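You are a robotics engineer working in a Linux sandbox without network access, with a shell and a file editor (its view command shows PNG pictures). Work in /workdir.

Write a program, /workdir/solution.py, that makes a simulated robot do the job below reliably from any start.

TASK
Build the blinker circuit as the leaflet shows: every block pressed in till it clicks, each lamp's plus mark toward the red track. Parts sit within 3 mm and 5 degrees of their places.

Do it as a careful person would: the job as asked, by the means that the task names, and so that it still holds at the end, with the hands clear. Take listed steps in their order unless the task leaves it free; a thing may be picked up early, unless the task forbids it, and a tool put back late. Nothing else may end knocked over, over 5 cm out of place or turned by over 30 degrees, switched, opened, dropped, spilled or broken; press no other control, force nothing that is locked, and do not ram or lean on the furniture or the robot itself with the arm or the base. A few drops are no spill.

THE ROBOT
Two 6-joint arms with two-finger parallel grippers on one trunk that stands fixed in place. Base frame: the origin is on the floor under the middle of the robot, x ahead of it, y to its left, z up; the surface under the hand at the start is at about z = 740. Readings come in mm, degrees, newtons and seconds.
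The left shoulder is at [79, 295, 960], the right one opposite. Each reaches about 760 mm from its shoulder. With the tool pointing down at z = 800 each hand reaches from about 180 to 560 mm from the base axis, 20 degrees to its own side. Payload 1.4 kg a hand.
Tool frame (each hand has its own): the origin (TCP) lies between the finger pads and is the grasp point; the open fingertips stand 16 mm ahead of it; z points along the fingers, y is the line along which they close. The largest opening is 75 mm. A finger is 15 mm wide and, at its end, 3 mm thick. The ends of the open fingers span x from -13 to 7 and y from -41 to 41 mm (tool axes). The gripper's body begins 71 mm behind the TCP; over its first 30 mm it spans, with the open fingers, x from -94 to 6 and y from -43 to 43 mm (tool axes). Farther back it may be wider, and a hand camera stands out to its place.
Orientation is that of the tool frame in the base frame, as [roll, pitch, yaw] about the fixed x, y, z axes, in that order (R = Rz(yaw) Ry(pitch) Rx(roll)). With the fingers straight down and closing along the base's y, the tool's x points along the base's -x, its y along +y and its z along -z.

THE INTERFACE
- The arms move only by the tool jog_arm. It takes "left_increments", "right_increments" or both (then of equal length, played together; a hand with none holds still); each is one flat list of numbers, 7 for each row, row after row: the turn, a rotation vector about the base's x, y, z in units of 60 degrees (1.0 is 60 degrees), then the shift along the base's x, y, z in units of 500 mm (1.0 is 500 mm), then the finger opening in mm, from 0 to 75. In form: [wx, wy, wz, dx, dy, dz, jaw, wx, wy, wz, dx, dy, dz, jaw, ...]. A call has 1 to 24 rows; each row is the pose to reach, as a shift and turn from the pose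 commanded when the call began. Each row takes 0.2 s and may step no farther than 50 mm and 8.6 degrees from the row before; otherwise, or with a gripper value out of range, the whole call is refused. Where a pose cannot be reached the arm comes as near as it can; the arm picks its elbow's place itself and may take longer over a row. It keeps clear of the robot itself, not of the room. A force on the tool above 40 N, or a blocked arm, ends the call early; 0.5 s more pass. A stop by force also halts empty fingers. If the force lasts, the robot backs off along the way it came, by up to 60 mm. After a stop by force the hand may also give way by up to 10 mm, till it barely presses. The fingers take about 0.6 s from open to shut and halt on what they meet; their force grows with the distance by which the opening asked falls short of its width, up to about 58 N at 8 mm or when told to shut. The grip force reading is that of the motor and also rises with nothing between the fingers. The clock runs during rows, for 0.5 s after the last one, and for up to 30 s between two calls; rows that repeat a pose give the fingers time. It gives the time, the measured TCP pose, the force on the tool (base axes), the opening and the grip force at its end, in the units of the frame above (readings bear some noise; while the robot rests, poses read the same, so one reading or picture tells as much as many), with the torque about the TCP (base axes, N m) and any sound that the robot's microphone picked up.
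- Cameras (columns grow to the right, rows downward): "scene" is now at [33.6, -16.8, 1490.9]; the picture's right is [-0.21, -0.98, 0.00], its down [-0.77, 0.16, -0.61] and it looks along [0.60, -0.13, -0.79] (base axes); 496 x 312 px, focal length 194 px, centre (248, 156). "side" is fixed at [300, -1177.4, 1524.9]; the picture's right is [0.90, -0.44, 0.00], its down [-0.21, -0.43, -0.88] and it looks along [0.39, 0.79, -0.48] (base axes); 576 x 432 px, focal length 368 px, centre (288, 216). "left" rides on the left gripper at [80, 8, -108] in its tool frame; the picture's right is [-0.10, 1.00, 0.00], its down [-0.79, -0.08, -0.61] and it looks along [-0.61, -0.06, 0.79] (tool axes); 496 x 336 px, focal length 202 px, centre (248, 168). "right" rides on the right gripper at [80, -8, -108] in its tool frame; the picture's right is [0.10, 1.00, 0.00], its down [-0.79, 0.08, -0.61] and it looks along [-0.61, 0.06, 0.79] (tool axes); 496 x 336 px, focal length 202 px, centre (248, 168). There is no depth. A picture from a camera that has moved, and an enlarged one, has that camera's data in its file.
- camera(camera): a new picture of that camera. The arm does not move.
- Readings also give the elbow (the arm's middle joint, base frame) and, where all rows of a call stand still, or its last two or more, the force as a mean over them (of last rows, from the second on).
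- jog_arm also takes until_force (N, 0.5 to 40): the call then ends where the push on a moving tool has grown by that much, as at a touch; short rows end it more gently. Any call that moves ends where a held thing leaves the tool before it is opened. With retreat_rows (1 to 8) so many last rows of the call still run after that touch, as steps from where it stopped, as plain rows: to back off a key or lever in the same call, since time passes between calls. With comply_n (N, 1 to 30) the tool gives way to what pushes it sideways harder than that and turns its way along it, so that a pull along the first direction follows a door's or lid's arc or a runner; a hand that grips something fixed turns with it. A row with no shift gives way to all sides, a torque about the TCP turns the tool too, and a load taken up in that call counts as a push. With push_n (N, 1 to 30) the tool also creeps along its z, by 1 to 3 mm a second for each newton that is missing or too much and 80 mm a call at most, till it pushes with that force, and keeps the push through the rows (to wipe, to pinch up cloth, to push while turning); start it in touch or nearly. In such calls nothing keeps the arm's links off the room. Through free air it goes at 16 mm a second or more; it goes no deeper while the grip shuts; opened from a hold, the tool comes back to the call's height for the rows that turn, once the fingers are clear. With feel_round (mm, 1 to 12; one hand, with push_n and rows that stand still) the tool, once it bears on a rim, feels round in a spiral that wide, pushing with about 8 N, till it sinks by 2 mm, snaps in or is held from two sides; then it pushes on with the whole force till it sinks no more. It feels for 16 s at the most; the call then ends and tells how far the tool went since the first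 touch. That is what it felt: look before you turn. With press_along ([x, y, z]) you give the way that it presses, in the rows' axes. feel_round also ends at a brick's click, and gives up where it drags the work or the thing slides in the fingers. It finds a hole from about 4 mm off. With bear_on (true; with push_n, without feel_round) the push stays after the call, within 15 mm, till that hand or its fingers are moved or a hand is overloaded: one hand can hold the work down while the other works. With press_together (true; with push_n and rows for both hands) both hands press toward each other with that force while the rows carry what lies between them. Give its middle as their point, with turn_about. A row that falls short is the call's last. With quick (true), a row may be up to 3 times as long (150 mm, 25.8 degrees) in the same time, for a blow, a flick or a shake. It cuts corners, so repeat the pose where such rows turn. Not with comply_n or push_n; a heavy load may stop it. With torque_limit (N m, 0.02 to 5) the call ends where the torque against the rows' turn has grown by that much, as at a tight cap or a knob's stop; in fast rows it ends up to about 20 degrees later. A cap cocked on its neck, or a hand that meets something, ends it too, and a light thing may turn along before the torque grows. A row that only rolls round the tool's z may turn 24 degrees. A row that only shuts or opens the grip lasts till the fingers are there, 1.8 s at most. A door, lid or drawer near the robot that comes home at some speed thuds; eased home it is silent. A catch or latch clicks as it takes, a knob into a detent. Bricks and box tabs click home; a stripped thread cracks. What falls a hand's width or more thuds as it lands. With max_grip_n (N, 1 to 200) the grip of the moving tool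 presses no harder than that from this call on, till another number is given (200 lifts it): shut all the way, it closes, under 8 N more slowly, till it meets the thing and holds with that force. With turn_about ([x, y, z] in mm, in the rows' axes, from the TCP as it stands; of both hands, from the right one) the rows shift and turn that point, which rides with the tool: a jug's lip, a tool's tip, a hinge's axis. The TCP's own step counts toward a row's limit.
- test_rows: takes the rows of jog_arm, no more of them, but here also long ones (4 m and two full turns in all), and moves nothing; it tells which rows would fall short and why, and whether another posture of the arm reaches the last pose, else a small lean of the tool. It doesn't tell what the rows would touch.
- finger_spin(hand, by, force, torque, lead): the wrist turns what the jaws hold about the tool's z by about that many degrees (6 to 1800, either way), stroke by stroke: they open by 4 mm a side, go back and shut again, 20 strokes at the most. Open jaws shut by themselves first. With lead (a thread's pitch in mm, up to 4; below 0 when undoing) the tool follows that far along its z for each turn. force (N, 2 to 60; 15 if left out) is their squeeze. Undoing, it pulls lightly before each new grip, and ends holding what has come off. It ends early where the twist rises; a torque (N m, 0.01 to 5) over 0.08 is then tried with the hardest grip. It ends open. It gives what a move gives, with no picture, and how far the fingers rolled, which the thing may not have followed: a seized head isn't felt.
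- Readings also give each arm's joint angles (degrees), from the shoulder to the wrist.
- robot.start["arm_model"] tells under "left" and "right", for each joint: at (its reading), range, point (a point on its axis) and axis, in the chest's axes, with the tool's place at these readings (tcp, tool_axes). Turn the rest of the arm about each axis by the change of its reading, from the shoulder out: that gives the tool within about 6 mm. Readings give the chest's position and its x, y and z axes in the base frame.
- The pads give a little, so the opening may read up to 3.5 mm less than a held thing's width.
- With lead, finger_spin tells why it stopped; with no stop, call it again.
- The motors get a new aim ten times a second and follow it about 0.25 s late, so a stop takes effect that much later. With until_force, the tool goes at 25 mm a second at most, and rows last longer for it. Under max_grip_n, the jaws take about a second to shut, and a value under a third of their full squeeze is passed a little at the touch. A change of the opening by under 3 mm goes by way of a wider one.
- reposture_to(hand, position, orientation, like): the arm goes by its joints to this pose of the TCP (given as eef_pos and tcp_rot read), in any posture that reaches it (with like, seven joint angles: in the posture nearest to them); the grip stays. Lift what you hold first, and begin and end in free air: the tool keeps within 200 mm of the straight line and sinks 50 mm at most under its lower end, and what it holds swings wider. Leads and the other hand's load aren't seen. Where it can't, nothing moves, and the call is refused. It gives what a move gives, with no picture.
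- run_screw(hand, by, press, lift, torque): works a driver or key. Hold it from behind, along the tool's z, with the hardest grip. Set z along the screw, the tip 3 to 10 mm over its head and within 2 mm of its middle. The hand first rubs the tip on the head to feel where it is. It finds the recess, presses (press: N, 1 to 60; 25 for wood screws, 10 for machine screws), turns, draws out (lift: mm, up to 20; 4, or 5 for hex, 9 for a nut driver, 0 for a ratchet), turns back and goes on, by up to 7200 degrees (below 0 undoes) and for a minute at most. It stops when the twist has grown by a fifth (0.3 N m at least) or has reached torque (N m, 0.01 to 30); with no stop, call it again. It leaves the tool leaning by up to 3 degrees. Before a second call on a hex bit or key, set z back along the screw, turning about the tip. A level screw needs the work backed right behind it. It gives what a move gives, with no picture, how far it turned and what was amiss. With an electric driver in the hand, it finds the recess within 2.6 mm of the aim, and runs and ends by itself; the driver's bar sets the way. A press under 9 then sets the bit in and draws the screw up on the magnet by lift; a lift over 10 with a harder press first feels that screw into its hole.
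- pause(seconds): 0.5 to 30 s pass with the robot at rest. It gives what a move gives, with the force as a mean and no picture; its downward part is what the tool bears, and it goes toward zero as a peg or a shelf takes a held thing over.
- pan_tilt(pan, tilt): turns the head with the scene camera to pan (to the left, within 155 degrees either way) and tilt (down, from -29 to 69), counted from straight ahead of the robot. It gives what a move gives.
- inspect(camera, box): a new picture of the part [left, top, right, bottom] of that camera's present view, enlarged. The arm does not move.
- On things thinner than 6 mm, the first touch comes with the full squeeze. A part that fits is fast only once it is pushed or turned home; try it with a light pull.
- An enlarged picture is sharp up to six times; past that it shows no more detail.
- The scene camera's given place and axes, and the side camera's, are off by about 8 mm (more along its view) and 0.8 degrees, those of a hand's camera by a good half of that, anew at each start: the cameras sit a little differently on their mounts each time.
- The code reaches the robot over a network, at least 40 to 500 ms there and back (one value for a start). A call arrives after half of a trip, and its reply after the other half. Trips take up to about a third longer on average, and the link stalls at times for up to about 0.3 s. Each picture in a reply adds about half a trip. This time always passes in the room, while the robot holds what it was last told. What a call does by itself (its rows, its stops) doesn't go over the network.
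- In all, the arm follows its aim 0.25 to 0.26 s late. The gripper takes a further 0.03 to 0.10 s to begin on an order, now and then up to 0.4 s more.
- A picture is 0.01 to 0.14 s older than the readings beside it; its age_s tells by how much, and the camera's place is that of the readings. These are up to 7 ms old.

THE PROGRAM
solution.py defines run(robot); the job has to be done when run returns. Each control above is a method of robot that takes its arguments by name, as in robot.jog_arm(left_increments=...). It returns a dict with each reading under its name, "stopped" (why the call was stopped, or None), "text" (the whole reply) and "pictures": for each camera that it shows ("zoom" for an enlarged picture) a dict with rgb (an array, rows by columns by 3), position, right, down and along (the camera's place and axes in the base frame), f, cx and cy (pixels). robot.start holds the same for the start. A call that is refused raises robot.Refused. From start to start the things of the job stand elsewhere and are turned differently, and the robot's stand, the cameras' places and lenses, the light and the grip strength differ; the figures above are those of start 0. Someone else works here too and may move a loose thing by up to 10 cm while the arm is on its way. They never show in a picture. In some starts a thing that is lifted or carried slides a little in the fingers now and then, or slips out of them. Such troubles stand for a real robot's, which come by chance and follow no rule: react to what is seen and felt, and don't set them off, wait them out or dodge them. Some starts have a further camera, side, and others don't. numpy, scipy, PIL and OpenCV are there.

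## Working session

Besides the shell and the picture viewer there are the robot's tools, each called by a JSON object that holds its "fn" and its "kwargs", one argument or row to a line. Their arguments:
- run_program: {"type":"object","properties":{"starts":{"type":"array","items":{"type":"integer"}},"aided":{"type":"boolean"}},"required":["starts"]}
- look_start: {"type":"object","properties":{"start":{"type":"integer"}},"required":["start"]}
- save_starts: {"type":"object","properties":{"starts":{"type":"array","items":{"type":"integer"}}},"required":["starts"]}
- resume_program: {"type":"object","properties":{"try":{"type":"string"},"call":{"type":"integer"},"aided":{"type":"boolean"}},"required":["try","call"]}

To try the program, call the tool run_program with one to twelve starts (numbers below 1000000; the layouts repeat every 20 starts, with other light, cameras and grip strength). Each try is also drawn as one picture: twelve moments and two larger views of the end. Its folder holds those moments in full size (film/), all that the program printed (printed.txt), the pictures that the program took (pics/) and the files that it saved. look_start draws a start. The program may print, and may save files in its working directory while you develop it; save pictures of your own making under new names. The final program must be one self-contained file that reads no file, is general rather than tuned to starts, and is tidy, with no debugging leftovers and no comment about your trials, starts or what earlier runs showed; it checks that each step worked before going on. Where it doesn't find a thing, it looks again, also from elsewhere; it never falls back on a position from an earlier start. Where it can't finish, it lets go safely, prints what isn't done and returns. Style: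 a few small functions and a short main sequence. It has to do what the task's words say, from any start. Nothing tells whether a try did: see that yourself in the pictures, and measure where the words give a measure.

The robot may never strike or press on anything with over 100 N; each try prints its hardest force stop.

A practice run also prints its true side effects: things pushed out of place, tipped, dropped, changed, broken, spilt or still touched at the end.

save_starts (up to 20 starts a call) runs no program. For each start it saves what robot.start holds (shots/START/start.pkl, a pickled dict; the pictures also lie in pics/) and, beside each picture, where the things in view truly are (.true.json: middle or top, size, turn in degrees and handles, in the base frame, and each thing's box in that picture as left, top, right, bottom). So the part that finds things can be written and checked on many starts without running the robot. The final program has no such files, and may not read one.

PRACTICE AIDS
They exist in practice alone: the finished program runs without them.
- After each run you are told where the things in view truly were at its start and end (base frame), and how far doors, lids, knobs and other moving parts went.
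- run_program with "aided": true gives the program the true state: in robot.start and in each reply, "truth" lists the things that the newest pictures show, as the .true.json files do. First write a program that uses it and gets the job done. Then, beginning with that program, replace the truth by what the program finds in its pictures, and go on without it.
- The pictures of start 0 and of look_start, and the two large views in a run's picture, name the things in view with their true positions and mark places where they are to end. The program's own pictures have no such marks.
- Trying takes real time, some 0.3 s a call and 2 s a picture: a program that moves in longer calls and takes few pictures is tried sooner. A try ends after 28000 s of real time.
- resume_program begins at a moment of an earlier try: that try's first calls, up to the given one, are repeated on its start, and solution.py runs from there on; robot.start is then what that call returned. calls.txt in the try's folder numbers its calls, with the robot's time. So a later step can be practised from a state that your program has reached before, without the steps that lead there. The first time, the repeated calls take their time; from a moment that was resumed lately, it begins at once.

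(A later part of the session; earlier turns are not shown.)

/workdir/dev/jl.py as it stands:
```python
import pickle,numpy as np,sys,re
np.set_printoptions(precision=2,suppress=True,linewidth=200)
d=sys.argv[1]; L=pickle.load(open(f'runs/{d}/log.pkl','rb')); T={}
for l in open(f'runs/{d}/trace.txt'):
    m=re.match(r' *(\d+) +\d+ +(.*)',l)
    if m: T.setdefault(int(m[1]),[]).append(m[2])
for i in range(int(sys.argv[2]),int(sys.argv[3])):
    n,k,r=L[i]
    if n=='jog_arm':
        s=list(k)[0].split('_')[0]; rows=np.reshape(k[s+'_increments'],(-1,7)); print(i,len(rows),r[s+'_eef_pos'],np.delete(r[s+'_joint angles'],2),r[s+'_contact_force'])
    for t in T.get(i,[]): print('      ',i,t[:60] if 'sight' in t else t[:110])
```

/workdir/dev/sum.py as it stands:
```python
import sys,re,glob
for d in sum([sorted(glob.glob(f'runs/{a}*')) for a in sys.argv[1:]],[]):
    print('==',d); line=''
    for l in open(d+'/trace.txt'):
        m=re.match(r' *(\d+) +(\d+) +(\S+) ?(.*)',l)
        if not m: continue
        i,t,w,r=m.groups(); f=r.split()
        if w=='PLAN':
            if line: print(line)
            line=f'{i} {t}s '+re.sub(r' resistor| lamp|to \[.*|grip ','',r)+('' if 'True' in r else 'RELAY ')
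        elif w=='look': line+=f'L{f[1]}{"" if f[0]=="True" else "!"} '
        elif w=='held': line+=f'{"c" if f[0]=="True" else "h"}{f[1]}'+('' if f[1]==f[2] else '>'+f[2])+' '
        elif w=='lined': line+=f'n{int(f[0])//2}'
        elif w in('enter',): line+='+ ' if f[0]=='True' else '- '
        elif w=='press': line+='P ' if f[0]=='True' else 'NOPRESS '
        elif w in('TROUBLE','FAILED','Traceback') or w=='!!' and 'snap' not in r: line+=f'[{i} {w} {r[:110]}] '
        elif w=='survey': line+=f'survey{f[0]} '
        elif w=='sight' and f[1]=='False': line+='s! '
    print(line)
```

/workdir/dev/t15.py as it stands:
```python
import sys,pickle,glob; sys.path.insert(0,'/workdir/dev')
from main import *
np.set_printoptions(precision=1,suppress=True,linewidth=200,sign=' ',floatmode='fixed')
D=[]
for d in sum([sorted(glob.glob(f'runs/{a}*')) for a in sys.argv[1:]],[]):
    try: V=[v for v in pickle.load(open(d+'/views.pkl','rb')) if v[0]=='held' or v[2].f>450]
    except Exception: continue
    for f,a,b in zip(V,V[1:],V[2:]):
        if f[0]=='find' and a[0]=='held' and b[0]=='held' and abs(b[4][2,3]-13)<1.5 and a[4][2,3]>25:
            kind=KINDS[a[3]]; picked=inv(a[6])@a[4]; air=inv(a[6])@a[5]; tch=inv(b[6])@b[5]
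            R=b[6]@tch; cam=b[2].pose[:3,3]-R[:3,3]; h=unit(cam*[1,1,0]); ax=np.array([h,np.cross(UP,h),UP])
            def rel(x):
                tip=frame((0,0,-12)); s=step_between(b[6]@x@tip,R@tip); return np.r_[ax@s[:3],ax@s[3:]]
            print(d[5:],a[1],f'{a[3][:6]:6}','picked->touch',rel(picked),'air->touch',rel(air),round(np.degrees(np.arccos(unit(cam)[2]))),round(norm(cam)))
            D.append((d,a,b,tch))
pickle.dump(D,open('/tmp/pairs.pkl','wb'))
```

{"fn": "run_program", "kwargs": {
  "starts": [32,33,34,35,36,37]
}}

```text
start 32: the program ran to its end; ended at 648 s after 453 calls; force stops 0; side effects: none; picture: runs/026_start32/film.png
truly, at the start (base frame, mm): transistor block middle [496.0, 215.0, 774.0], turned -90.0 degrees; transistor block middle [336.0, -321.0, 774.0], turned 0.0 degrees; capacitor block middle [336.0, 215.0, 776.0], turned -90.0 degrees; capacitor block middle [496.0, -321.0, 776.0], turned -90.0 degrees; yellow resistor block middle [416.0, -255.0, 773.0], turned -90.0 degrees; yellow resistor block middle [336.0, 281.0, 773.0], turned 0.0 degrees; blue resistor block middle [416.0, 281.0, 773.0], turned -90.0 degrees; blue resistor block middle [496.0, -255.0, 773.0], turned 0.0 degrees; red lamp block middle [416.0, -321.0, 776.0], turned -90.0 degrees; green lamp block middle [416.0, 215.0, 776.0], turned 0.0 degrees; key block middle [336.0, -255.0, 774.0], turned -90.0 degrees; bridge block middle [496.0, 281.0, 770.0], turned -90.0 degrees; socket panel middle [426.0, -20.0, 762.0], turned -90.0 degrees; blue work board middle [416.0, -20.0, 753.0], turned -90.0 degrees; red banana plug middle [520.0, 360.0, 746.0], turned 94.0 degrees; red banana plug middle [520.0, 400.0, 746.0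], turned 117.0 degrees
truly, at the end (base frame, mm): transistor block middle [376.0, 75.0, 782.0], turned -90.0 degrees; transistor block middle [375.0, -155.0, 782.0], turned -90.0 degrees; capacitor block middle [406.0, 28.0, 784.0], turned -91.0 degrees; capacitor block middle [405.0, -108.0, 784.0], turned -90.0 degrees; yellow resistor block middle [433.0, -155.0, 781.0], turned -90.0 degrees; yellow resistor block middle [434.0, 75.0, 781.0], turned -90.0 degrees; blue resistor block middle [465.0, -10.0, 781.0], turned -90.0 degrees; blue resistor block middle [465.0, -70.0, 781.0], turned 91.0 degrees; red lamp block middle [484.0, 75.0, 784.0], turned -90.0 degrees; green lamp block middle [483.0, -155.0, 784.0], turned -90.0 degrees; key block middle [518.0, 118.0, 783.0], turned -90.0 degrees; bridge block middle [334.0, 118.0, 779.0], turned -91.0 degrees; knurled nut middle [519.0, -445.0, 757.0], turned 180.0 degrees; socket panel middle [425.0, -20.0, 762.0], turned -90.0 degrees; blue work board middle [416.0, -20.0, 753.0], turned -90.0 degrees; red patch lead middle [670.0, 380.0, 742.0]
All blocks have clicked in.
snaps 12 misses 3 troubles 0

start 33: the program ran to its end; ended at 891 s after 587 calls; force stops 0; side effects: none; picture: runs/026_start33/film.png
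truly, at the start (base frame, mm): transistor block middle [496.0, 215.0, 774.0], turned -90.0 degrees; transistor block middle [336.0, -321.0, 774.0], turned 0.0 degrees; capacitor block middle [336.0, 215.0, 776.0], turned -90.0 degrees; capacitor block middle [496.0, -321.0, 776.0], turned -90.0 degrees; yellow resistor block middle [416.0, -255.0, 773.0], turned -90.0 degrees; yellow resistor block middle [336.0, 281.0, 773.0], turned 0.0 degrees; blue resistor block middle [416.0, 281.0, 773.0], turned -90.0 degrees; blue resistor block middle [496.0, -255.0, 773.0], turned 0.0 degrees; red lamp block middle [416.0, -321.0, 776.0], turned -90.0 degrees; green lamp block middle [416.0, 215.0, 776.0], turned 0.0 degrees; key block middle [336.0, -255.0, 774.0], turned -90.0 degrees; bridge block middle [496.0, 281.0, 770.0], turned -90.0 degrees; socket panel middle [426.0, -20.0, 762.0], turned -90.0 degrees; blue work board middle [416.0, -20.0, 753.0], turned -90.0 degrees; red banana plug middle [520.0, 360.0, 746.0], turned 94.0 degrees; red banana plug middle [520.0, 400.0, 746.0], turned 117.0 degrees
truly, at the end (base frame, mm): transistor block middle [375.0, 75.0, 782.0], turned -89.0 degrees; transistor block middle [375.0, -155.0, 782.0], turned -90.0 degrees; capacitor block middle [405.0, 28.0, 784.0], turned -90.0 degrees; capacitor block middle [405.0, -108.0, 784.0], turned -90.0 degrees; yellow resistor block middle [433.0, -155.0, 781.0], turned -91.0 degrees; yellow resistor block middle [433.0, 75.0, 781.0], turned -90.0 degrees; blue resistor block middle [465.0, -10.0, 781.0], turned -89.0 degrees; blue resistor block middle [465.0, -70.0, 781.0], turned 90.0 degrees; red lamp block middle [483.0, 75.0, 784.0], turned -90.0 degrees; green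 lamp block middle [483.0, -155.0, 784.0], turned -90.0 degrees; key block middle [517.0, 118.0, 783.0], turned -90.0 degrees; bridge block middle [333.0, 118.0, 779.0], turned -90.0 degrees; knurled nut middle [519.0, -445.0, 757.0], turned 180.0 degrees; yellow banana plug middle [520.0, 424.0, 746.0], turned -95.0 degrees; socket panel middle [425.0, -20.0, 762.0], turned -90.0 degrees; blue work board middle [416.0, -20.0, 753.0], turned -90.0 degrees
All blocks have clicked in.
snaps 13 misses 12 troubles 0

start 34: the program ran to its end; ended at 821 s after 541 calls; force stops 0; side effects: none; picture: runs/026_start34/film.png
truly, at the start (base frame, mm): transistor block middle [496.0, 215.0, 774.0], turned -90.0 degrees; transistor block middle [336.0, -321.0, 774.0], turned 0.0 degrees; capacitor block middle [336.0, 215.0, 776.0], turned -90.0 degrees; capacitor block middle [496.0, -321.0, 776.0], turned -90.0 degrees; yellow resistor block middle [416.0, -255.0, 773.0], turned -90.0 degrees; yellow resistor block middle [336.0, 281.0, 773.0], turned 0.0 degrees; blue resistor block middle [416.0, 281.0, 773.0], turned -90.0 degrees; blue resistor block middle [496.0, -255.0, 773.0], turned 0.0 degrees; red lamp block middle [416.0, -321.0, 776.0], turned -90.0 degrees; green lamp block middle [416.0, 215.0, 776.0], turned 0.0 degrees; key block middle [336.0, -255.0, 774.0], turned -90.0 degrees; bridge block middle [496.0, 281.0, 770.0], turned -90.0 degrees; socket panel middle [426.0, -20.0, 762.0], turned -90.0 degrees; blue work board middle [416.0, -20.0, 753.0], turned -90.0 degrees; red banana plug middle [520.0, 360.0, 746.0], turned 94.0 degrees; red banana plug middle [520.0, 400.0, 746.0], turned 117.0 degrees
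truly, at the end (base frame, mm): transistor block middle [376.0, 75.0, 782.0], turned -90.0 degrees; transistor block middle [376.0, -155.0, 782.0], turned -90.0 degrees; capacitor block middle [406.0, 28.0, 784.0], turned -90.0 degrees; capacitor block middle [406.0, -108.0, 784.0], turned -90.0 degrees; yellow resistor block middle [434.0, -155.0, 781.0], turned -90.0 degrees; yellow resistor block middle [434.0, 75.0, 781.0], turned -89.0 degrees; blue resistor block middle [466.0, -10.0, 781.0], turned -90.0 degrees; blue resistor block middle [466.0, -70.0, 781.0], turned 90.0 degrees; red lamp block middle [484.0, 75.0, 784.0], turned -90.0 degrees; green lamp block middle [484.0, -155.0, 784.0], turned -90.0 degrees; key block middle [518.0, 118.0, 783.0], turned -90.0 degrees; bridge block middle [334.0, 118.0, 779.0], turned -91.0 degrees; knurled nut middle [519.0, -445.0, 757.0], turned 180.0 degrees; socket panel middle [426.0, -20.0, 762.0], turned -90.0 degrees; blue work board middle [416.0, -20.0, 753.0], turned -90.0 degrees; red patch lead middle [670.0, 380.0, 742.0]
All blocks have clicked in.
snaps 12 misses 6 troubles 0

start 35: the program ran to its end; ended at 755 s after 516 calls; force stops 0; side effects: none; picture: runs/026_start35/film.png
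truly, at the start (base frame, mm): transistor block middle [496.0, 215.0, 774.0], turned -90.0 degrees; transistor block middle [336.0, -321.0, 774.0], turned 0.0 degrees; capacitor block middle [336.0, 215.0, 776.0], turned -90.0 degrees; capacitor block middle [496.0, -321.0, 776.0], turned -90.0 degrees; yellow resistor block middle [416.0, -255.0, 773.0], turned -90.0 degrees; yellow resistor block middle [336.0, 281.0, 773.0], turned 0.0 degrees; blue resistor block middle [416.0, 281.0, 773.0], turned -90.0 degrees; blue resistor block middle [496.0, -255.0, 773.0], turned 0.0 degrees; red lamp block middle [416.0, -321.0, 776.0], turned -90.0 degrees; green lamp block middle [416.0, 215.0, 776.0], turned 0.0 degrees; key block middle [336.0, -255.0, 774.0], turned -90.0 degrees; bridge block middle [496.0, 281.0, 770.0], turned -90.0 degrees; socket panel middle [426.0, -20.0, 762.0], turned -90.0 degrees; blue work board middle [416.0, -20.0, 753.0], turned -90.0 degrees; black banana plug middle [520.0, 488.0, 746.0], turned 112.0 degrees; black banana plug middle [520.0, 528.0, 746.0], turned 91.0 degrees
truly, at the end (base frame, mm): transistor block middle [376.0, 75.0, 782.0], turned -90.0 degrees; transistor block middle [376.0, -155.0, 782.0], turned -90.0 degrees; capacitor block middle [406.0, 28.0, 784.0], turned -90.0 degrees; capacitor block middle [406.0, -108.0, 784.0], turned -90.0 degrees; yellow resistor block middle [434.0, -155.0, 781.0], turned -90.0 degrees; yellow resistor block middle [434.0, 75.0, 781.0], turned -90.0 degrees; blue resistor block middle [466.0, -10.0, 781.0], turned -90.0 degrees; blue resistor block middle [466.0, -70.0, 781.0], turned 90.0 degrees; red lamp block middle [484.0, 75.0, 784.0], turned -90.0 degrees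; green lamp block middle [484.0, -155.0, 784.0], turned -90.0 degrees; key block middle [518.0, 118.0, 783.0], turned -90.0 degrees; bridge block middle [334.0, 118.0, 779.0], turned -91.0 degrees; knurled nut middle [519.0, -445.0, 757.0], turned -180.0 degrees; socket panel middle [426.0, -20.0, 762.0], turned -90.0 degrees; blue work board middle [416.0, -20.0, 753.0], turned -90.0 degrees; red patch lead middle [670.0, 380.0, 742.0]
truly, parts that move: brown mailer front wall turns from 90 (shut) to 0 (open) degrees: 0 at the start, 0 to 0 on the way, 0 at the end
All blocks have clicked in.
snaps 12 misses 4 troubles 0

start 36: the program ran to its end; ended at 773 s after 488 calls; force stops 0; side effects: none; picture: runs/026_start36/film.png
truly, at the start (base frame, mm): transistor block middle [496.0, 215.0, 774.0], turned -90.0 degrees; transistor block middle [336.0, -321.0, 774.0], turned 0.0 degrees; capacitor block middle [336.0, 215.0, 776.0], turned -90.0 degrees; capacitor block middle [496.0, -321.0, 776.0], turned -90.0 degrees; yellow resistor block middle [416.0, -255.0, 773.0], turned -90.0 degrees; yellow resistor block middle [336.0, 281.0, 773.0], turned 0.0 degrees; blue resistor block middle [416.0, 281.0, 773.0], turned -90.0 degrees; blue resistor block middle [496.0, -255.0, 773.0], turned 0.0 degrees; red lamp block middle [416.0, -321.0, 776.0], turned -90.0 degrees; green lamp block middle [416.0, 215.0, 776.0], turned 0.0 degrees; key block middle [336.0, -255.0, 774.0], turned -90.0 degrees; bridge block middle [496.0, 281.0, 770.0], turned -90.0 degrees; knurled nut middle [519.0, -445.0, 757.0], turned 180.0 degrees; socket panel middle [426.0, -20.0, 762.0], turned -90.0 degrees; blue work board middle [416.0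, -20.0, 753.0], turned -90.0 degrees; yellow banana plug middle [520.0, 424.0, 746.0], turned -95.0 degrees
truly, at the end (base frame, mm): transistor block middle [376.0, 75.0, 782.0], turned -90.0 degrees; transistor block middle [376.0, -155.0, 782.0], turned -90.0 degrees; capacitor block middle [406.0, 28.0, 784.0], turned -91.0 degrees; capacitor block middle [406.0, -108.0, 784.0], turned -90.0 degrees; yellow resistor block middle [434.0, -155.0, 781.0], turned -90.0 degrees; yellow resistor block middle [434.0, 75.0, 781.0], turned -90.0 degrees; blue resistor block middle [466.0, -10.0, 781.0], turned -90.0 degrees; blue resistor block middle [466.0, -70.0, 781.0], turned 90.0 degrees; red lamp block middle [484.0, 75.0, 784.0], turned -90.0 degrees; green lamp block middle [484.0, -155.0, 784.0], turned -90.0 degrees; key block middle [518.0, 118.0, 783.0], turned -90.0 degrees; bridge block middle [334.0, 118.0, 779.0], turned -91.0 degrees; knurled nut middle [519.0, -445.0, 757.0], turned 180.0 degrees; socket panel middle [426.0, -20.0, 762.0], turned -90.0 degrees; blue work board middle [416.0, -20.0, 753.0], turned -90.0 degrees; red patch lead middle [670.0, 380.0, 742.0]
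All blocks have clicked in.
snaps 12 misses 1 troubles 0

start 37: the program ran to its end; ended at 750 s after 433 calls; force stops 0; side effects: none; picture: runs/026_start37/film.png
truly, at the start (base frame, mm): transistor block middle [496.0, 215.0, 774.0], turned -90.0 degrees; transistor block middle [336.0, -321.0, 774.0], turned 0.0 degrees; capacitor block middle [336.0, 215.0, 776.0], turned -90.0 degrees; capacitor block middle [496.0, -321.0, 776.0], turned -90.0 degrees; yellow resistor block middle [416.0, -255.0, 773.0], turned -90.0 degrees; yellow resistor block middle [336.0, 281.0, 773.0], turned 0.0 degrees; blue resistor block middle [416.0, 281.0, 773.0], turned -90.0 degrees; blue resistor block middle [496.0, -255.0, 773.0], turned 0.0 degrees; red lamp block middle [416.0, -321.0, 776.0], turned -90.0 degrees; green lamp block middle [416.0, 215.0, 776.0], turned 0.0 degrees; key block middle [336.0, -255.0, 774.0], turned -90.0 degrees; bridge block middle [496.0, 281.0, 770.0], turned -90.0 degrees; knurled nut middle [519.0, -445.0, 757.0], turned 180.0 degrees; red banana plug middle [520.0, 400.0, 746.0], turned 117.0 degrees; yellow banana plug middle [520.0, 424.0, 746.0], turned -95.0 degrees; yellow banana plug middle [520.0, 464.0, 746.0], turned 91.0 degrees
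truly, at the end (base frame, mm): transistor block middle [376.0, 75.0, 782.0], turned -90.0 degrees; transistor block middle [376.0, -155.0, 782.0], turned -90.0 degrees; capacitor block middle [406.0, 28.0, 784.0], turned -90.0 degrees; capacitor block middle [406.0, -108.0, 784.0], turned -90.0 degrees; yellow resistor block middle [434.0, -155.0, 781.0], turned -90.0 degrees; yellow resistor block middle [434.0, 75.0, 781.0], turned -89.0 degrees; blue resistor block middle [466.0, -10.0, 781.0], turned -90.0 degrees; blue resistor block middle [466.0, -70.0, 781.0], turned 90.0 degrees; red lamp block middle [484.0, 75.0, 784.0], turned -90.0 degrees; green lamp block middle [484.0, -155.0, 784.0], turned -90.0 degrees; key block middle [518.0, 118.0, 783.0], turned -91.0 degrees; bridge block middle [334.0, 118.0, 779.0], turned -90.0 degrees; red banana plug middle [520.0, 400.0, 746.0], turned 117.0 degrees; knurled nut middle [519.0, -445.0, 757.0], turned 180.0 degrees; yellow banana plug middle [520.0, 424.0, 746.0], turned -95.0 degrees; socket panel middle [426.0, -20.0, 762.0], turned -90.0 degrees
All blocks have clicked in.
snaps 12 misses 0 troubles 0
```

```bash
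cd /workdir; python3 dev/sum.py 026 | awk '/^==/ || /- / || /\[/ || /n[7-9]|n1[0-9]/'; grep -n "snap\|PLAN" runs/026_start33/trace.txt | cut -c1-90; grep -h "held False" runs/026*/trace.txt | sed 's/.*held False//; s/ at .*//' | tr -d '[]' | awk '{m=0; for(i=3;i<=8;i++) if($i*$i>9) m=1; if(m) print}'
```

```text
== runs/026_start32
270 377s green right 0 L0.73 h0.81 n3- c0.9 n2+ P 
329 461s red left 0 L0.82 h0.36>0.59 n5- c0.96 n1+ P 
365 517s key right 0 RELAY L0.76 h0.75 n3- c0.85 n2+ P 
== runs/026_start33
110 158s capacitor left 180 L0.73 h0.69 n4- c0.66 n4+ P 
150 222s yellow left 0 s! L0.73 h0.81 n2- c0.74 n4- c0.51 [207 !! ['heard: pop']] n12- c0.43 [213 !! ['heard: pop']] h0.82>0.61 n4- c0.83 n3+ P 
265 387s blue right 180 s! L0.83 h0.8 n4- c0.87 n4+ P 
304 450s blue left 180 L0.76 h0.8 n6- c0.85 n3+ P 
346 516s green left 180 RELAY L0.57 h0.71 n3- c0.71 n2+ P 
379 566s green right 0 L0.72 h0.79 n2- c0.89 n2+ P 
438 660s red left 0 L0.79 h0.7 n2- c0.82 n3+ P 
472 713s key right 0 RELAY L0.69 h0.81 n2- c0.66 n4+ P 
508 772s key left 180 L0.79 h0.72 n6- c0.6 n9+ P 
== runs/026_start34
88 120s capacitor right 0 L0.61 h0.79 n2- c0.74 n5+ P 
125 176s capacitor left 180 L0.71 h0.71 n5- c0.59 n2+ P 
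192 280s yellow right 0 L0.65 h0.89 n4- c0.75 n2+ P 
274 398s green left 180 RELAY L0.64 h0.73 n7+ P 
384 569s key right 0 RELAY L0.7 h0.67 n2+ NOPRESS n4+ NOPRESS n2+ NOPRESS h0.79>0.62 n7- c0.83 n3- c0.9 n4+ P 
468 713s key left 180 L0.68 h0.69 n7- c0.62 n5+ P 
== runs/026_start35
112 153s capacitor left 180 L0.69 h0.64 n4- c0.59 n8+ P 
160 228s yellow left 0 s! L0.65 h0.79 n7+ P 
220 316s blue right 180 s! L0.86 h0.83 n2- c0.83 n6+ P 
364 524s red left 0 L0.82 h0.73 n5- c0.83 n5+ P 
433 631s key left 180 L0.73 h0.75 n10- c0.56 n7+ P 
== runs/026_start36
231 354s blue left 0 L0.83 h0.8 n8+ P 
292 451s green right 0 s! L0.75 h0.83 n3- c0.83 n3+ P 
448 706s link left 180 L0.63 h0.76 n10+ P 
== runs/026_start37
17: 36    47 PLAN transistor left grip 0 to [-50.  95.   0.] (True,)
28: 58    81 !! ['heard: snap']
31: 62    85 PLAN transistor right grip 0 to [ -50. -135.    0.] (True,)
42: 84   121 !! ['heard: snap']
45: 88   126 PLAN capacitor right grip 0 to [-20. -88.  90.] (True,)
55:106   153 !! ['heard: snap']
58:110   158 PLAN capacitor left grip 180 to [-20.  48.  90.] (True,)
78:146   218 !! ['heard: snap']
81:150   222 PLAN yellow resistor left grip 0 to [ 8. 95.  0.] (True,)
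115:210   302 !! ['heard: snap']
135:236   346 !! ['heard: snap']
138:240   350 PLAN yellow resistor right grip 0 to [   8. -135.    0.] (True,)
149:261   382 !! ['heard: snap']
152:265   387 PLAN blue resistor right grip 180 to [ 40. -50. 180.] (True,)
172:300   445 !! ['heard: snap']
175:304   450 PLAN blue resistor left grip 180 to [ 40.  10. 180.] (True,)
196:342   512 !! ['heard: snap']
199:346   516 PLAN green lamp left grip 180 to [-92. 138.  90.] (False,)
217:379   566 PLAN green lamp right grip 0 to [  58. -135.    0.] (True,)
233:407   612 !! ['heard: snap']
236:411   617 PLAN red lamp right grip 90 to [-92. 138. -90.] (False,)
249:438   660 PLAN red lamp left grip 0 to [58. 95.  0.] (True,)
266:468   709 !! ['heard: snap']
269:472   713 PLAN key right grip 0 to [-92. 138.  90.] (False,)
288:508   772 PLAN key left grip 180 to [ 92. 138.  90.] (True,)
315:558   849 !! ['heard: snap']
318:562   854 PLAN link left grip 180 to [-92. 138.  90.] (True,)
329:582   883 !! ['heard: snap']
 0.36 0.59 -2.07  0.13 -3.51  0.49 -3.01  0.08
 0.8 0.8 -3.41 -0.1   3.63  0.64 -1.77 -0.22
 0.82 0.82 -5.06 -0.21  2.44 -0.27 -1.15  0.55
 0.27 0.75 -4.68  0.09 -0.44  0.11 -2.1   0.45
 0.64 0.64 -0.03  3.08  2.89 -0.67  0.36 -0.33
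 0.83 0.83 -3.87 -0.04  1.75  0.83 -0.93 -0.13
 0.83 0.83 -1.05  0.17  3.14  1.12 -1.2  -0.2 
```

```bash
cd /workdir; python3 dev/jl.py 026_start33 156 238 | grep -v "sight" | cut -c1-125
```

```text
156 4 [331.4, 278.9, 782.8] [  7.5  21.6 127.1  38.2 109.6  97.8] [0.8, 0.6, 2.1]
157 2 [337.7, 278.6, 784.8] [  7.4  21.7 126.3  38.1 109.5  97.9] [-1.0, -0.7, -1.6]
158 3 [335.4, 278.7, 785.4] [  7.4  21.6 126.3  38.7 109.5  97.8] [-0.3, -0.1, 0.8]
159 4 [334.7, 278.8, 804.3] [  7.4  18.4 125.2  42.9 109.5  97.9] [-0.1, 0.6, -2.7]
160 2 [342.3, 277.9, 857.5] [  7.4  11.4 119.9  53.2 109.5  97.8] [-0.5, 0.4, -1.4]
       160 picked 17.9 [ 0.23  0.    0.79  0.   -0.05  0.  ]
161 12 [429.0, 79.7, 854.6] [31.4 34.2 88.  43.8 99.4 31.9] [-5.1, 3.2, -0.2]
162 3 [425.5, 90.4, 825.7] [30.5 35.6 92.8 38.3 98.9 29.3] [-1.8, -0.2, 1.3]
       164 held False 0.81 0.81 [-2.08 -0.02  0.55 -0.12 -0.94 -0.07] at [ -0.11 103.75  33.58   0.22  -0.1   -0.51]
165 4 [433.3, 81.9, 813.1] [30.8 38.3 91.5 36.2 99.  30.4] [-4.2, 5.2, 0.4]
167 14 [434.8, 78.9, 813.5] [30.8 38.3 91.5 35.5 98.3 30.4] [-1.7, 1.5, -0.2]
       168 lined 4 [  0.36  -0.08 -13.31   0.83   0.02  -0.22] h 21.3
169 24 [433.4, 79.5, 807.2] [31.2 39.5 90.8 36.1 99.2 30.3] [-4.0, 4.2, 8.5]
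       169 enter False [ 0.92 -0.28 15.39 -0.12 -0.36  0.12] [-4.0, 4.2, 8.5]
       171 held True 0.74 0.74 [ 2.63 -0.21 -2.2  -0.15 -0.6  -0.15] at [11.48 94.21 13.31 -0.32 -1.   -0.06]
172 5 [428.0, 82.3, 819.2] [31.1 38.7 89.  40.6 99.  30.6] [0.0, -0.4, -3.2]
173 4 [432.1, 79.1, 816.8] [31.2 38.5 90.1 38.  98.9 30.6] [2.4, -1.4, 0.3]
175 14 [434.0, 78.6, 816.5] [31.1 38.5 90.1 37.5 98.9 30.6] [1.6, -0.3, 0.2]
177 14 [433.8, 79.8, 816.4] [31.  38.5 90.1 37.7 98.9 30.6] [-0.2, 0.0, 0.4]
179 14 [433.3, 79.3, 816.4] [31.1 38.5 90.1 37.8 98.9 30.6] [0.2, -1.0, 0.8]
       180 lined 8 [  0.43  -0.15 -13.31  -0.14  -0.16  -0.11] h 21.9
181 24 [430.3, 81.6, 807.4] [31.  39.7 90.2 37.6 98.9 30.5] [1.6, -1.7, 10.6]
       181 enter False [-0.06  1.21 13.21  0.2   0.08  0.17] [1.6, -1.7, 10.6]
       183 held True 0.51 0.51 [-1.72  0.15 11.11  1.49  1.46 -0.37] at [ 6.64 95.23 12.94  1.42  1.23 -0.26]
184 4 [431.6, 81.6, 795.4] [30.9 40.3 92.3 33.9 98.8 30.6] [7.5, -6.5, -6.1]
185 3 [431.6, 81.6, 794.9] [30.9 39.6 93.8 32.2 98.7 30.7] [5.0, -5.1, -3.5]
187 2 [431.5, 81.7, 795.0] [30.9 39.6 93.8 32.2 98.9 30.6] [6.0, -5.5, -3.8]
189 2 [431.3, 81.2, 795.1] [31.  39.6 93.8 32.1 99.  30.6] [3.4, -3.1, -5.1]
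191 2 [430.7, 80.6, 795.0] [31.1 39.6 93.8 32.1 99.  30.6] [3.0, -2.1, -4.6]
193 2 [430.6, 80.4, 795.0] [31.2 39.6 93.8 32.1 99.  30.6] [3.2, -2.0, -6.1]
195 2 [430.5, 80.3, 795.0] [31.2 39.6 93.9 32.1 99.  30.6] [3.8, -1.2, -6.7]
197 2 [430.5, 80.4, 795.0] [31.2 39.5 94.  32.  99.  30.6] [6.7, -4.0, -4.5]
199 2 [430.6, 80.6, 795.0] [31.2 39.5 94.  32.  99.  30.6] [7.2, -4.1, -7.0]
201 2 [430.6, 80.6, 795.0] [31.2 39.5 94.  31.9 99.  30.6] [6.7, -3.5, -5.8]
203 2 [430.7, 80.7, 795.1] [31.1 39.5 94.  31.9 99.  30.6] [5.6, -4.2, -6.3]
205 2 [430.8, 81.0, 795.1] [31.1 39.5 94.  31.9 99.  30.6] [4.3, -2.8, -7.0]
207 2 [430.9, 80.7, 802.8] [31.1 38.3 94.1 32.6 99.  30.6] [2.9, -2.4, -2.3]
       207 !! ['heard: pop']
209 14 [431.2, 81.5, 802.7] [31.  38.3 94.1 32.6 99.  30.6] [0.5, -1.0, -0.1]
       209 lined 25 [  3.27  -2.21 -13.31  -0.92  -0.26   0.19] h 19.9
210 24 [430.6, 82.0, 794.1] [30.9 39.6 94.2 31.9 98.8 30.7] [-0.8, -1.0, 8.5]
       210 !! ['heard: snap']
       210 enter False [-2.07  0.2  11.68  0.6  -0.01 -0.39] [-0.8, -1.0, 8.5]
       212 held True 0.43 0.43 [ 3.68 -0.16  1.79 -0.54 -1.92  0.43] at [10.24 94.93 13.13  0.02 -2.01  0.1 ]
213 6 [431.3, 82.2, 807.7] [30.5 39.3 90.9 36.9 98.  30.5] [-0.1, -1.7, -3.4]
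       213 !! ['heard: pop']
214 3 [429.3, 73.3, 829.1] [32.3 37.4 88.9 40.1 99.7 31.3] [0.5, 1.1, -2.4]
       216 held False 0.82 0.61 [-1.99  0.2   0.62  0.31 -1.43  0.33] at [ 4.31 88.15 36.39  0.54 -0.92  0.32]
217 7 [433.7, 79.7, 813.1] [30.8 38.8 90.5 36.9 98.3 30.2] [-0.5, -0.7, 2.6]
219 14 [435.7, 79.3, 813.1] [30.9 38.7 90.7 36.1 98.7 30.2] [2.0, -1.3, -0.1]
221 14 [434.7, 80.4, 812.9] [30.9 38.7 90.7 36.4 99.  30.2] [1.2, -0.7, -0.3]
223 14 [435.5, 79.6, 813.1] [30.9 38.7 90.8 36.2 99.  30.2] [1.4, -1.4, 1.1]
       224 lined 8 [ -0.29   0.21 -13.31  -0.37   0.52  -0.3 ] h 20.9
225 24 [435.7, 80.0, 806.7] [30.8 39.6 90.7 35.6 98.8 30. ] [-0.6, -0.9, 9.5]
       225 enter False [ 2.61 -1.7  15.21 -0.06 -1.12  0.14] [-0.6, -0.9, 9.5]
       227 held True 0.83 0.83 [ 1.56 -0.28 -2.21 -0.14  2.8  -0.44] at [12.79 92.8  13.16 -0.24  1.63 -0.41]
228 5 [429.2, 82.6, 818.9] [31.3 36.4 93.2 35.7 99.8 30.5] [4.8, -2.2, -1.1]
229 4 [431.7, 79.2, 814.8] [ 31.8  36.4  94.5  32.9 100.5  30.6] [1.7, 0.3, 1.8]
231 14 [431.7, 79.2, 813.2] [ 31.8  36.4  94.9  32.3 100.4  30.5] [1.0, -1.3, -0.6]
233 14 [432.2, 79.1, 812.9] [ 31.8  36.4  95.   32.  100.5  30.5] [1.9, -0.6, -0.5]
       234 lined 6 [ -0.23   0.38 -13.31  -0.06   0.49   0.07] h 19.4
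235 24 [430.1, 81.5, 795.0] [ 31.6  39.   95.   31.2 100.2  30.6] [-0.5, 0.2, 2.3]
       235 enter True [-0.1   0.07  1.92  0.26  0.15 -0.02] [-0.5, 0.2, 2.3]
236 4 [429.9, 81.9, 793.9] [ 31.5  39.   95.3  30.7 100.1  30.5] [3.0, -2.7, 8.2]
       236 !! ['heard: snap']
       236 press True [-0.22  1.03  0.82  0.1   0.19  0.07] [3.0, -2.7, 8.2]
237 2 [430.3, 81.2, 794.4] [ 31.5  38.9  95.3  30.6 100.2  30.6] [1.5, -0.3, 1.2]
```

```bash
cd /workdir; python3 dev/jl.py 026_start34 384 466 | grep -v "sight" | cut -c1-125
```

```text
384 1 [481.2, 76.2, 849.6] [26.9 43.1 74.6 45.8 94.4 29.6] [1.4, 1.1, -1.7]
       384 DONE red lamp
       384 PLAN key right grip 0 to [-92. 138.  90.] (False,)
385 9 [305.2, 332.6, 951.1] [ -6.5  -1.  111.4  63.6  90.4  -4.5] [3.4, -0.5, 1.8]
386 14 [335.4, -260.1, 848.2] [  5.6   8.6 125.5  44.6  71.  -83.8] [-0.3, -0.7, 2.4]
       388 look True 0.7 [ 0.53 -0.35 -0.1  -0.06 -0.14  0.35]
389 1 [331.6, -259.9, 814.3] [  5.8  13.  129.4  37.1  71.  -84.4] [-1.2, 0.2, 1.9]
390 4 [331.0, -260.0, 784.3] [  5.8  17.8 132.   29.7  71.1 -84.4] [-0.4, 0.4, 2.4]
391 3 [334.7, -259.6, 785.1] [  5.7  17.7 131.8  29.2  71.1 -84.4] [-0.6, 0.3, -2.6]
392 3 [334.9, -259.9, 785.1] [  5.7  17.8 131.8  29.2  71.1 -84.4] [0.8, 0.0, 0.1]
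393 4 [335.1, -259.7, 804.5] [  5.7  14.5 130.3  33.9  71.1 -84.4] [0.3, -0.1, -2.5]
394 2 [343.0, -260.1, 859.2] [  5.5   7.3 124.2  45.5  71.1 -84.4] [0.0, 0.3, -1.9]
       394 picked 18.2 [-0.32  0.   -0.59 -0.    0.07 -0.  ]
395 10 [333.8, 117.7, 863.3] [ 56.   46.2  66.1  49.9  79.4 -33.8] [-3.5, -5.2, -1.5]
396 3 [325.5, 111.5, 835.3] [ 56.5  46.9  71.3  45.4  80.  -32.2] [1.0, 0.4, 1.8]
       398 held False 0.67 0.67 [ 0.17  0.69  0.43  1.06 -0.76  0.4 ] at [-100.11  135.41   38.52   -0.22   -1.17   90.32
399 4 [336.3, 114.6, 819.1] [ 55.5  50.2  69.1  44.4  79.4 -32.6] [-4.0, -3.8, 0.5]
401 14 [337.2, 115.6, 818.8] [ 55.5  50.1  69.4  43.8  79.4 -32.6] [0.5, 0.7, 0.2]
       402 lined 4 [ -0.07  -0.12 -13.3   -0.3    0.15   0.05] h 21.7
403 24 [335.3, 114.1, 800.2] [ 55.6  52.2  69.8  42.5  79.4 -32.6] [-2.0, -2.5, 2.0]
       403 enter True [ 0.77  0.79  3.39  0.26  0.04 -0.05] [-2.0, -2.5, 2.0]
404 3 [334.5, 114.6, 799.9] [ 55.7  52.2  69.9  42.4  79.5 -32.5] [1.5, 1.1, 6.1]
       404 press False [ 0.18  0.89  3.14  0.22 -0.02 -0.02] [1.5, 1.1, 6.1]
405 7 [334.7, 111.8, 820.4] [ 55.5  51.   67.   47.3  79.5 -32.6] [0.0, 0.0, -3.2]
406 3 [333.9, 113.8, 814.4] [ 55.7  50.9  68.8  44.9  79.6 -32.5] [5.4, 7.1, -0.5]
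408 14 [334.6, 114.7, 813.3] [ 55.7  50.9  69.   44.3  79.6 -32.5] [2.1, 1.3, -1.5]
410 14 [335.2, 115.4, 813.4] [ 55.7  51.   69.   44.1  79.6 -32.5] [-0.8, -1.5, -0.1]
412 14 [334.8, 115.1, 813.0] [ 55.7  50.9  69.1  44.   79.5 -32.5] [-0.6, -0.3, -0.1]
       413 lined 8 [ -0.28  -0.2  -13.3   -0.11   0.21   0.03] h 15.4
414 24 [335.1, 113.7, 799.8] [ 55.5  51.9  70.4  41.9  79.4 -32.6] [0.0, 0.5, 4.9]
       414 enter True [ 2.38 -0.45  3.17  0.36 -0.22 -0.25] [0.0, 0.5, 4.9]
415 3 [334.0, 115.2, 799.8] [ 55.7  52.   70.3  42.   79.4 -32.6] [-4.5, -6.1, 3.8]
       415 press False [ 1.53  0.67  3.04  0.39 -0.13 -0.09] [-4.5, -6.1, 3.8]
416 6 [332.7, 112.6, 819.8] [ 55.7  50.9  67.4  47.   79.5 -32.6] [1.7, 2.4, -3.2]
417 3 [332.8, 113.0, 814.5] [ 55.8  50.5  69.4  44.6  79.5 -32.5] [5.2, 5.7, 0.2]
419 14 [334.3, 115.0, 813.0] [ 55.7  50.6  69.8  43.5  79.5 -32.5] [3.6, 4.1, 1.0]
       420 lined 4 [  0.11  -0.08 -13.3   -0.31   0.31   0.  ] h 15.4
421 24 [335.0, 114.3, 800.1] [ 55.6  52.1  69.9  42.4  79.5 -32.5] [-4.1, -5.7, 2.5]
       421 enter True [ 1.58  0.29  3.28  0.14 -0.18 -0.06] [-4.1, -5.7, 2.5]
422 4 [333.5, 115.2, 799.9] [ 55.8  52.1  70.   42.3  79.5 -32.5] [0.6, 1.3, 5.1]
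       422 press False [ 0.53  0.75  3.18  0.22 -0.15 -0.01] [0.6, 1.3, 5.1]
423 7 [334.2, 112.1, 819.9] [ 55.5  51.1  67.1  47.1  79.5 -32.6] [0.5, -0.4, -2.3]
424 3 [342.4, 109.8, 828.0] [ 54.6  50.4  66.4  47.9  79.3 -33.9] [-0.1, -0.1, -2.9]
       426 held False 0.79 0.62 [-0.2  -2.   -0.38  1.27 -0.28  0.18] at [-86.14 131.85  29.31   0.33   0.15  90.18]
427 7 [337.4, 118.4, 822.2] [ 55.8  50.5  67.9  44.9  79.8 -33. ] [0.9, 0.1, 2.3]
429 14 [337.3, 120.0, 822.0] [ 55.7  50.4  68.1  44.4  79.2 -33. ] [-0.1, -0.5, -0.1]
431 14 [335.9, 119.0, 821.6] [ 55.7  50.5  68.   44.8  79.2 -33. ] [-1.9, -3.4, -0.3]
433 14 [336.0, 118.8, 821.6] [ 55.7  50.4  68.   44.9  79.1 -33. ] [0.3, 0.2, 0.8]
435 14 [336.8, 120.0, 821.9] [ 55.7  50.4  68.1  44.5  79.  -33.1] [0.7, 0.8, -0.3]
437 14 [335.6, 118.9, 821.6] [ 55.7  50.4  68.2  44.8  79.  -33. ] [1.8, 2.6, -0.6]
439 14 [336.9, 119.7, 821.5] [ 55.7  50.5  68.1  44.5  79.1 -33.1] [-2.5, -2.3, -1.2]
       440 lined 14 [ -0.48  -0.24 -13.3   -0.52  -0.33  -0.32] h 23.5
441 24 [335.1, 119.0, 811.9] [ 55.9  51.4  68.6  43.7  79.5 -32.9] [3.1, 2.7, 10.0]
       441 enter False [ 1.72  2.55 14.26  0.91 -0.12  0.33] [3.1, 2.7, 10.0]
       443 held True 0.83 0.83 [-0.16  0.77 -1.85 -3.98  0.33 -0.02] at [-90.89 141.27  13.01  -2.3    2.47  90.2 ]
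444 6 [333.7, 112.7, 822.3] [ 55.1  47.2  74.2  40.2  78.  -32.8] [4.2, 6.0, -1.3]
445 3 [336.4, 114.5, 818.8] [ 54.9  47.1  75.4  38.   77.6 -32.8] [4.5, 5.2, -0.4]
447 14 [335.5, 114.3, 817.0] [ 55.   47.1  75.7  37.8  77.7 -32.8] [-2.3, -2.0, -1.3]
449 14 [336.4, 115.3, 817.4] [ 54.9  47.1  75.7  37.4  77.7 -32.8] [1.9, 1.7, 0.5]
       450 lined 6 [  0.06   0.34 -13.3   -0.2   -0.01   0.1 ] h 18.1
451 24 [334.4, 114.4, 811.9] [ 55.1  47.7  75.8  37.3  77.8 -32.8] [0.0, 0.4, 8.5]
       451 enter False [-0.42  0.51 12.87  0.14 -0.01  0.04] [0.0, 0.4, 8.5]
       453 held True 0.9 0.9 [ 0.12  0.16 -0.16 -0.13 -0.2  -0.3 ] at [-91.99 138.64  13.05  -0.2   -0.28  89.74]
454 6 [333.3, 108.8, 820.3] [ 54.8  47.1  74.7  40.5  77.6 -33. ] [0.2, -0.3, -2.7]
455 3 [333.5, 114.0, 816.5] [ 55.   47.   76.2  37.5  77.3 -33.1] [3.2, 5.6, -1.3]
457 14 [335.1, 114.5, 815.7] [ 55.   47.   76.3  37.1  77.6 -33.1] [0.4, 1.6, 0.0]
459 14 [335.2, 115.5, 815.7] [ 55.1  47.1  76.2  36.8  77.6 -33. ] [-1.7, -1.5, -1.0]
461 14 [335.6, 115.0, 816.1] [ 55.   47.   76.3  36.9  77.6 -33. ] [1.3, 1.2, 0.3]
       462 lined 8 [ -0.44   0.14 -13.3   -0.36   0.42   0.22] h 16.4
463 24 [334.5, 112.5, 801.6] [ 55.   48.7  76.5  36.3  77.5 -33.5] [-3.2, -4.1, 1.0]
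       463 enter True [ 0.27 -1.62  2.46 -0.22 -0.08  0.23] [-3.2, -4.1, 1.0]
464 3 [333.8, 113.2, 799.9] [ 55.1  48.9  76.5  36.   77.5 -33.4] [-0.6, -1.8, 3.8]
       464 press True [-0.19 -1.22  0.85 -0.25 -0.08  0.17] [-0.6, -1.8, 3.8]
465 2 [335.4, 112.9, 800.5] [ 54.9  48.8  76.5  36.   77.6 -33.5] [-0.1, -0.3, 0.8]
```

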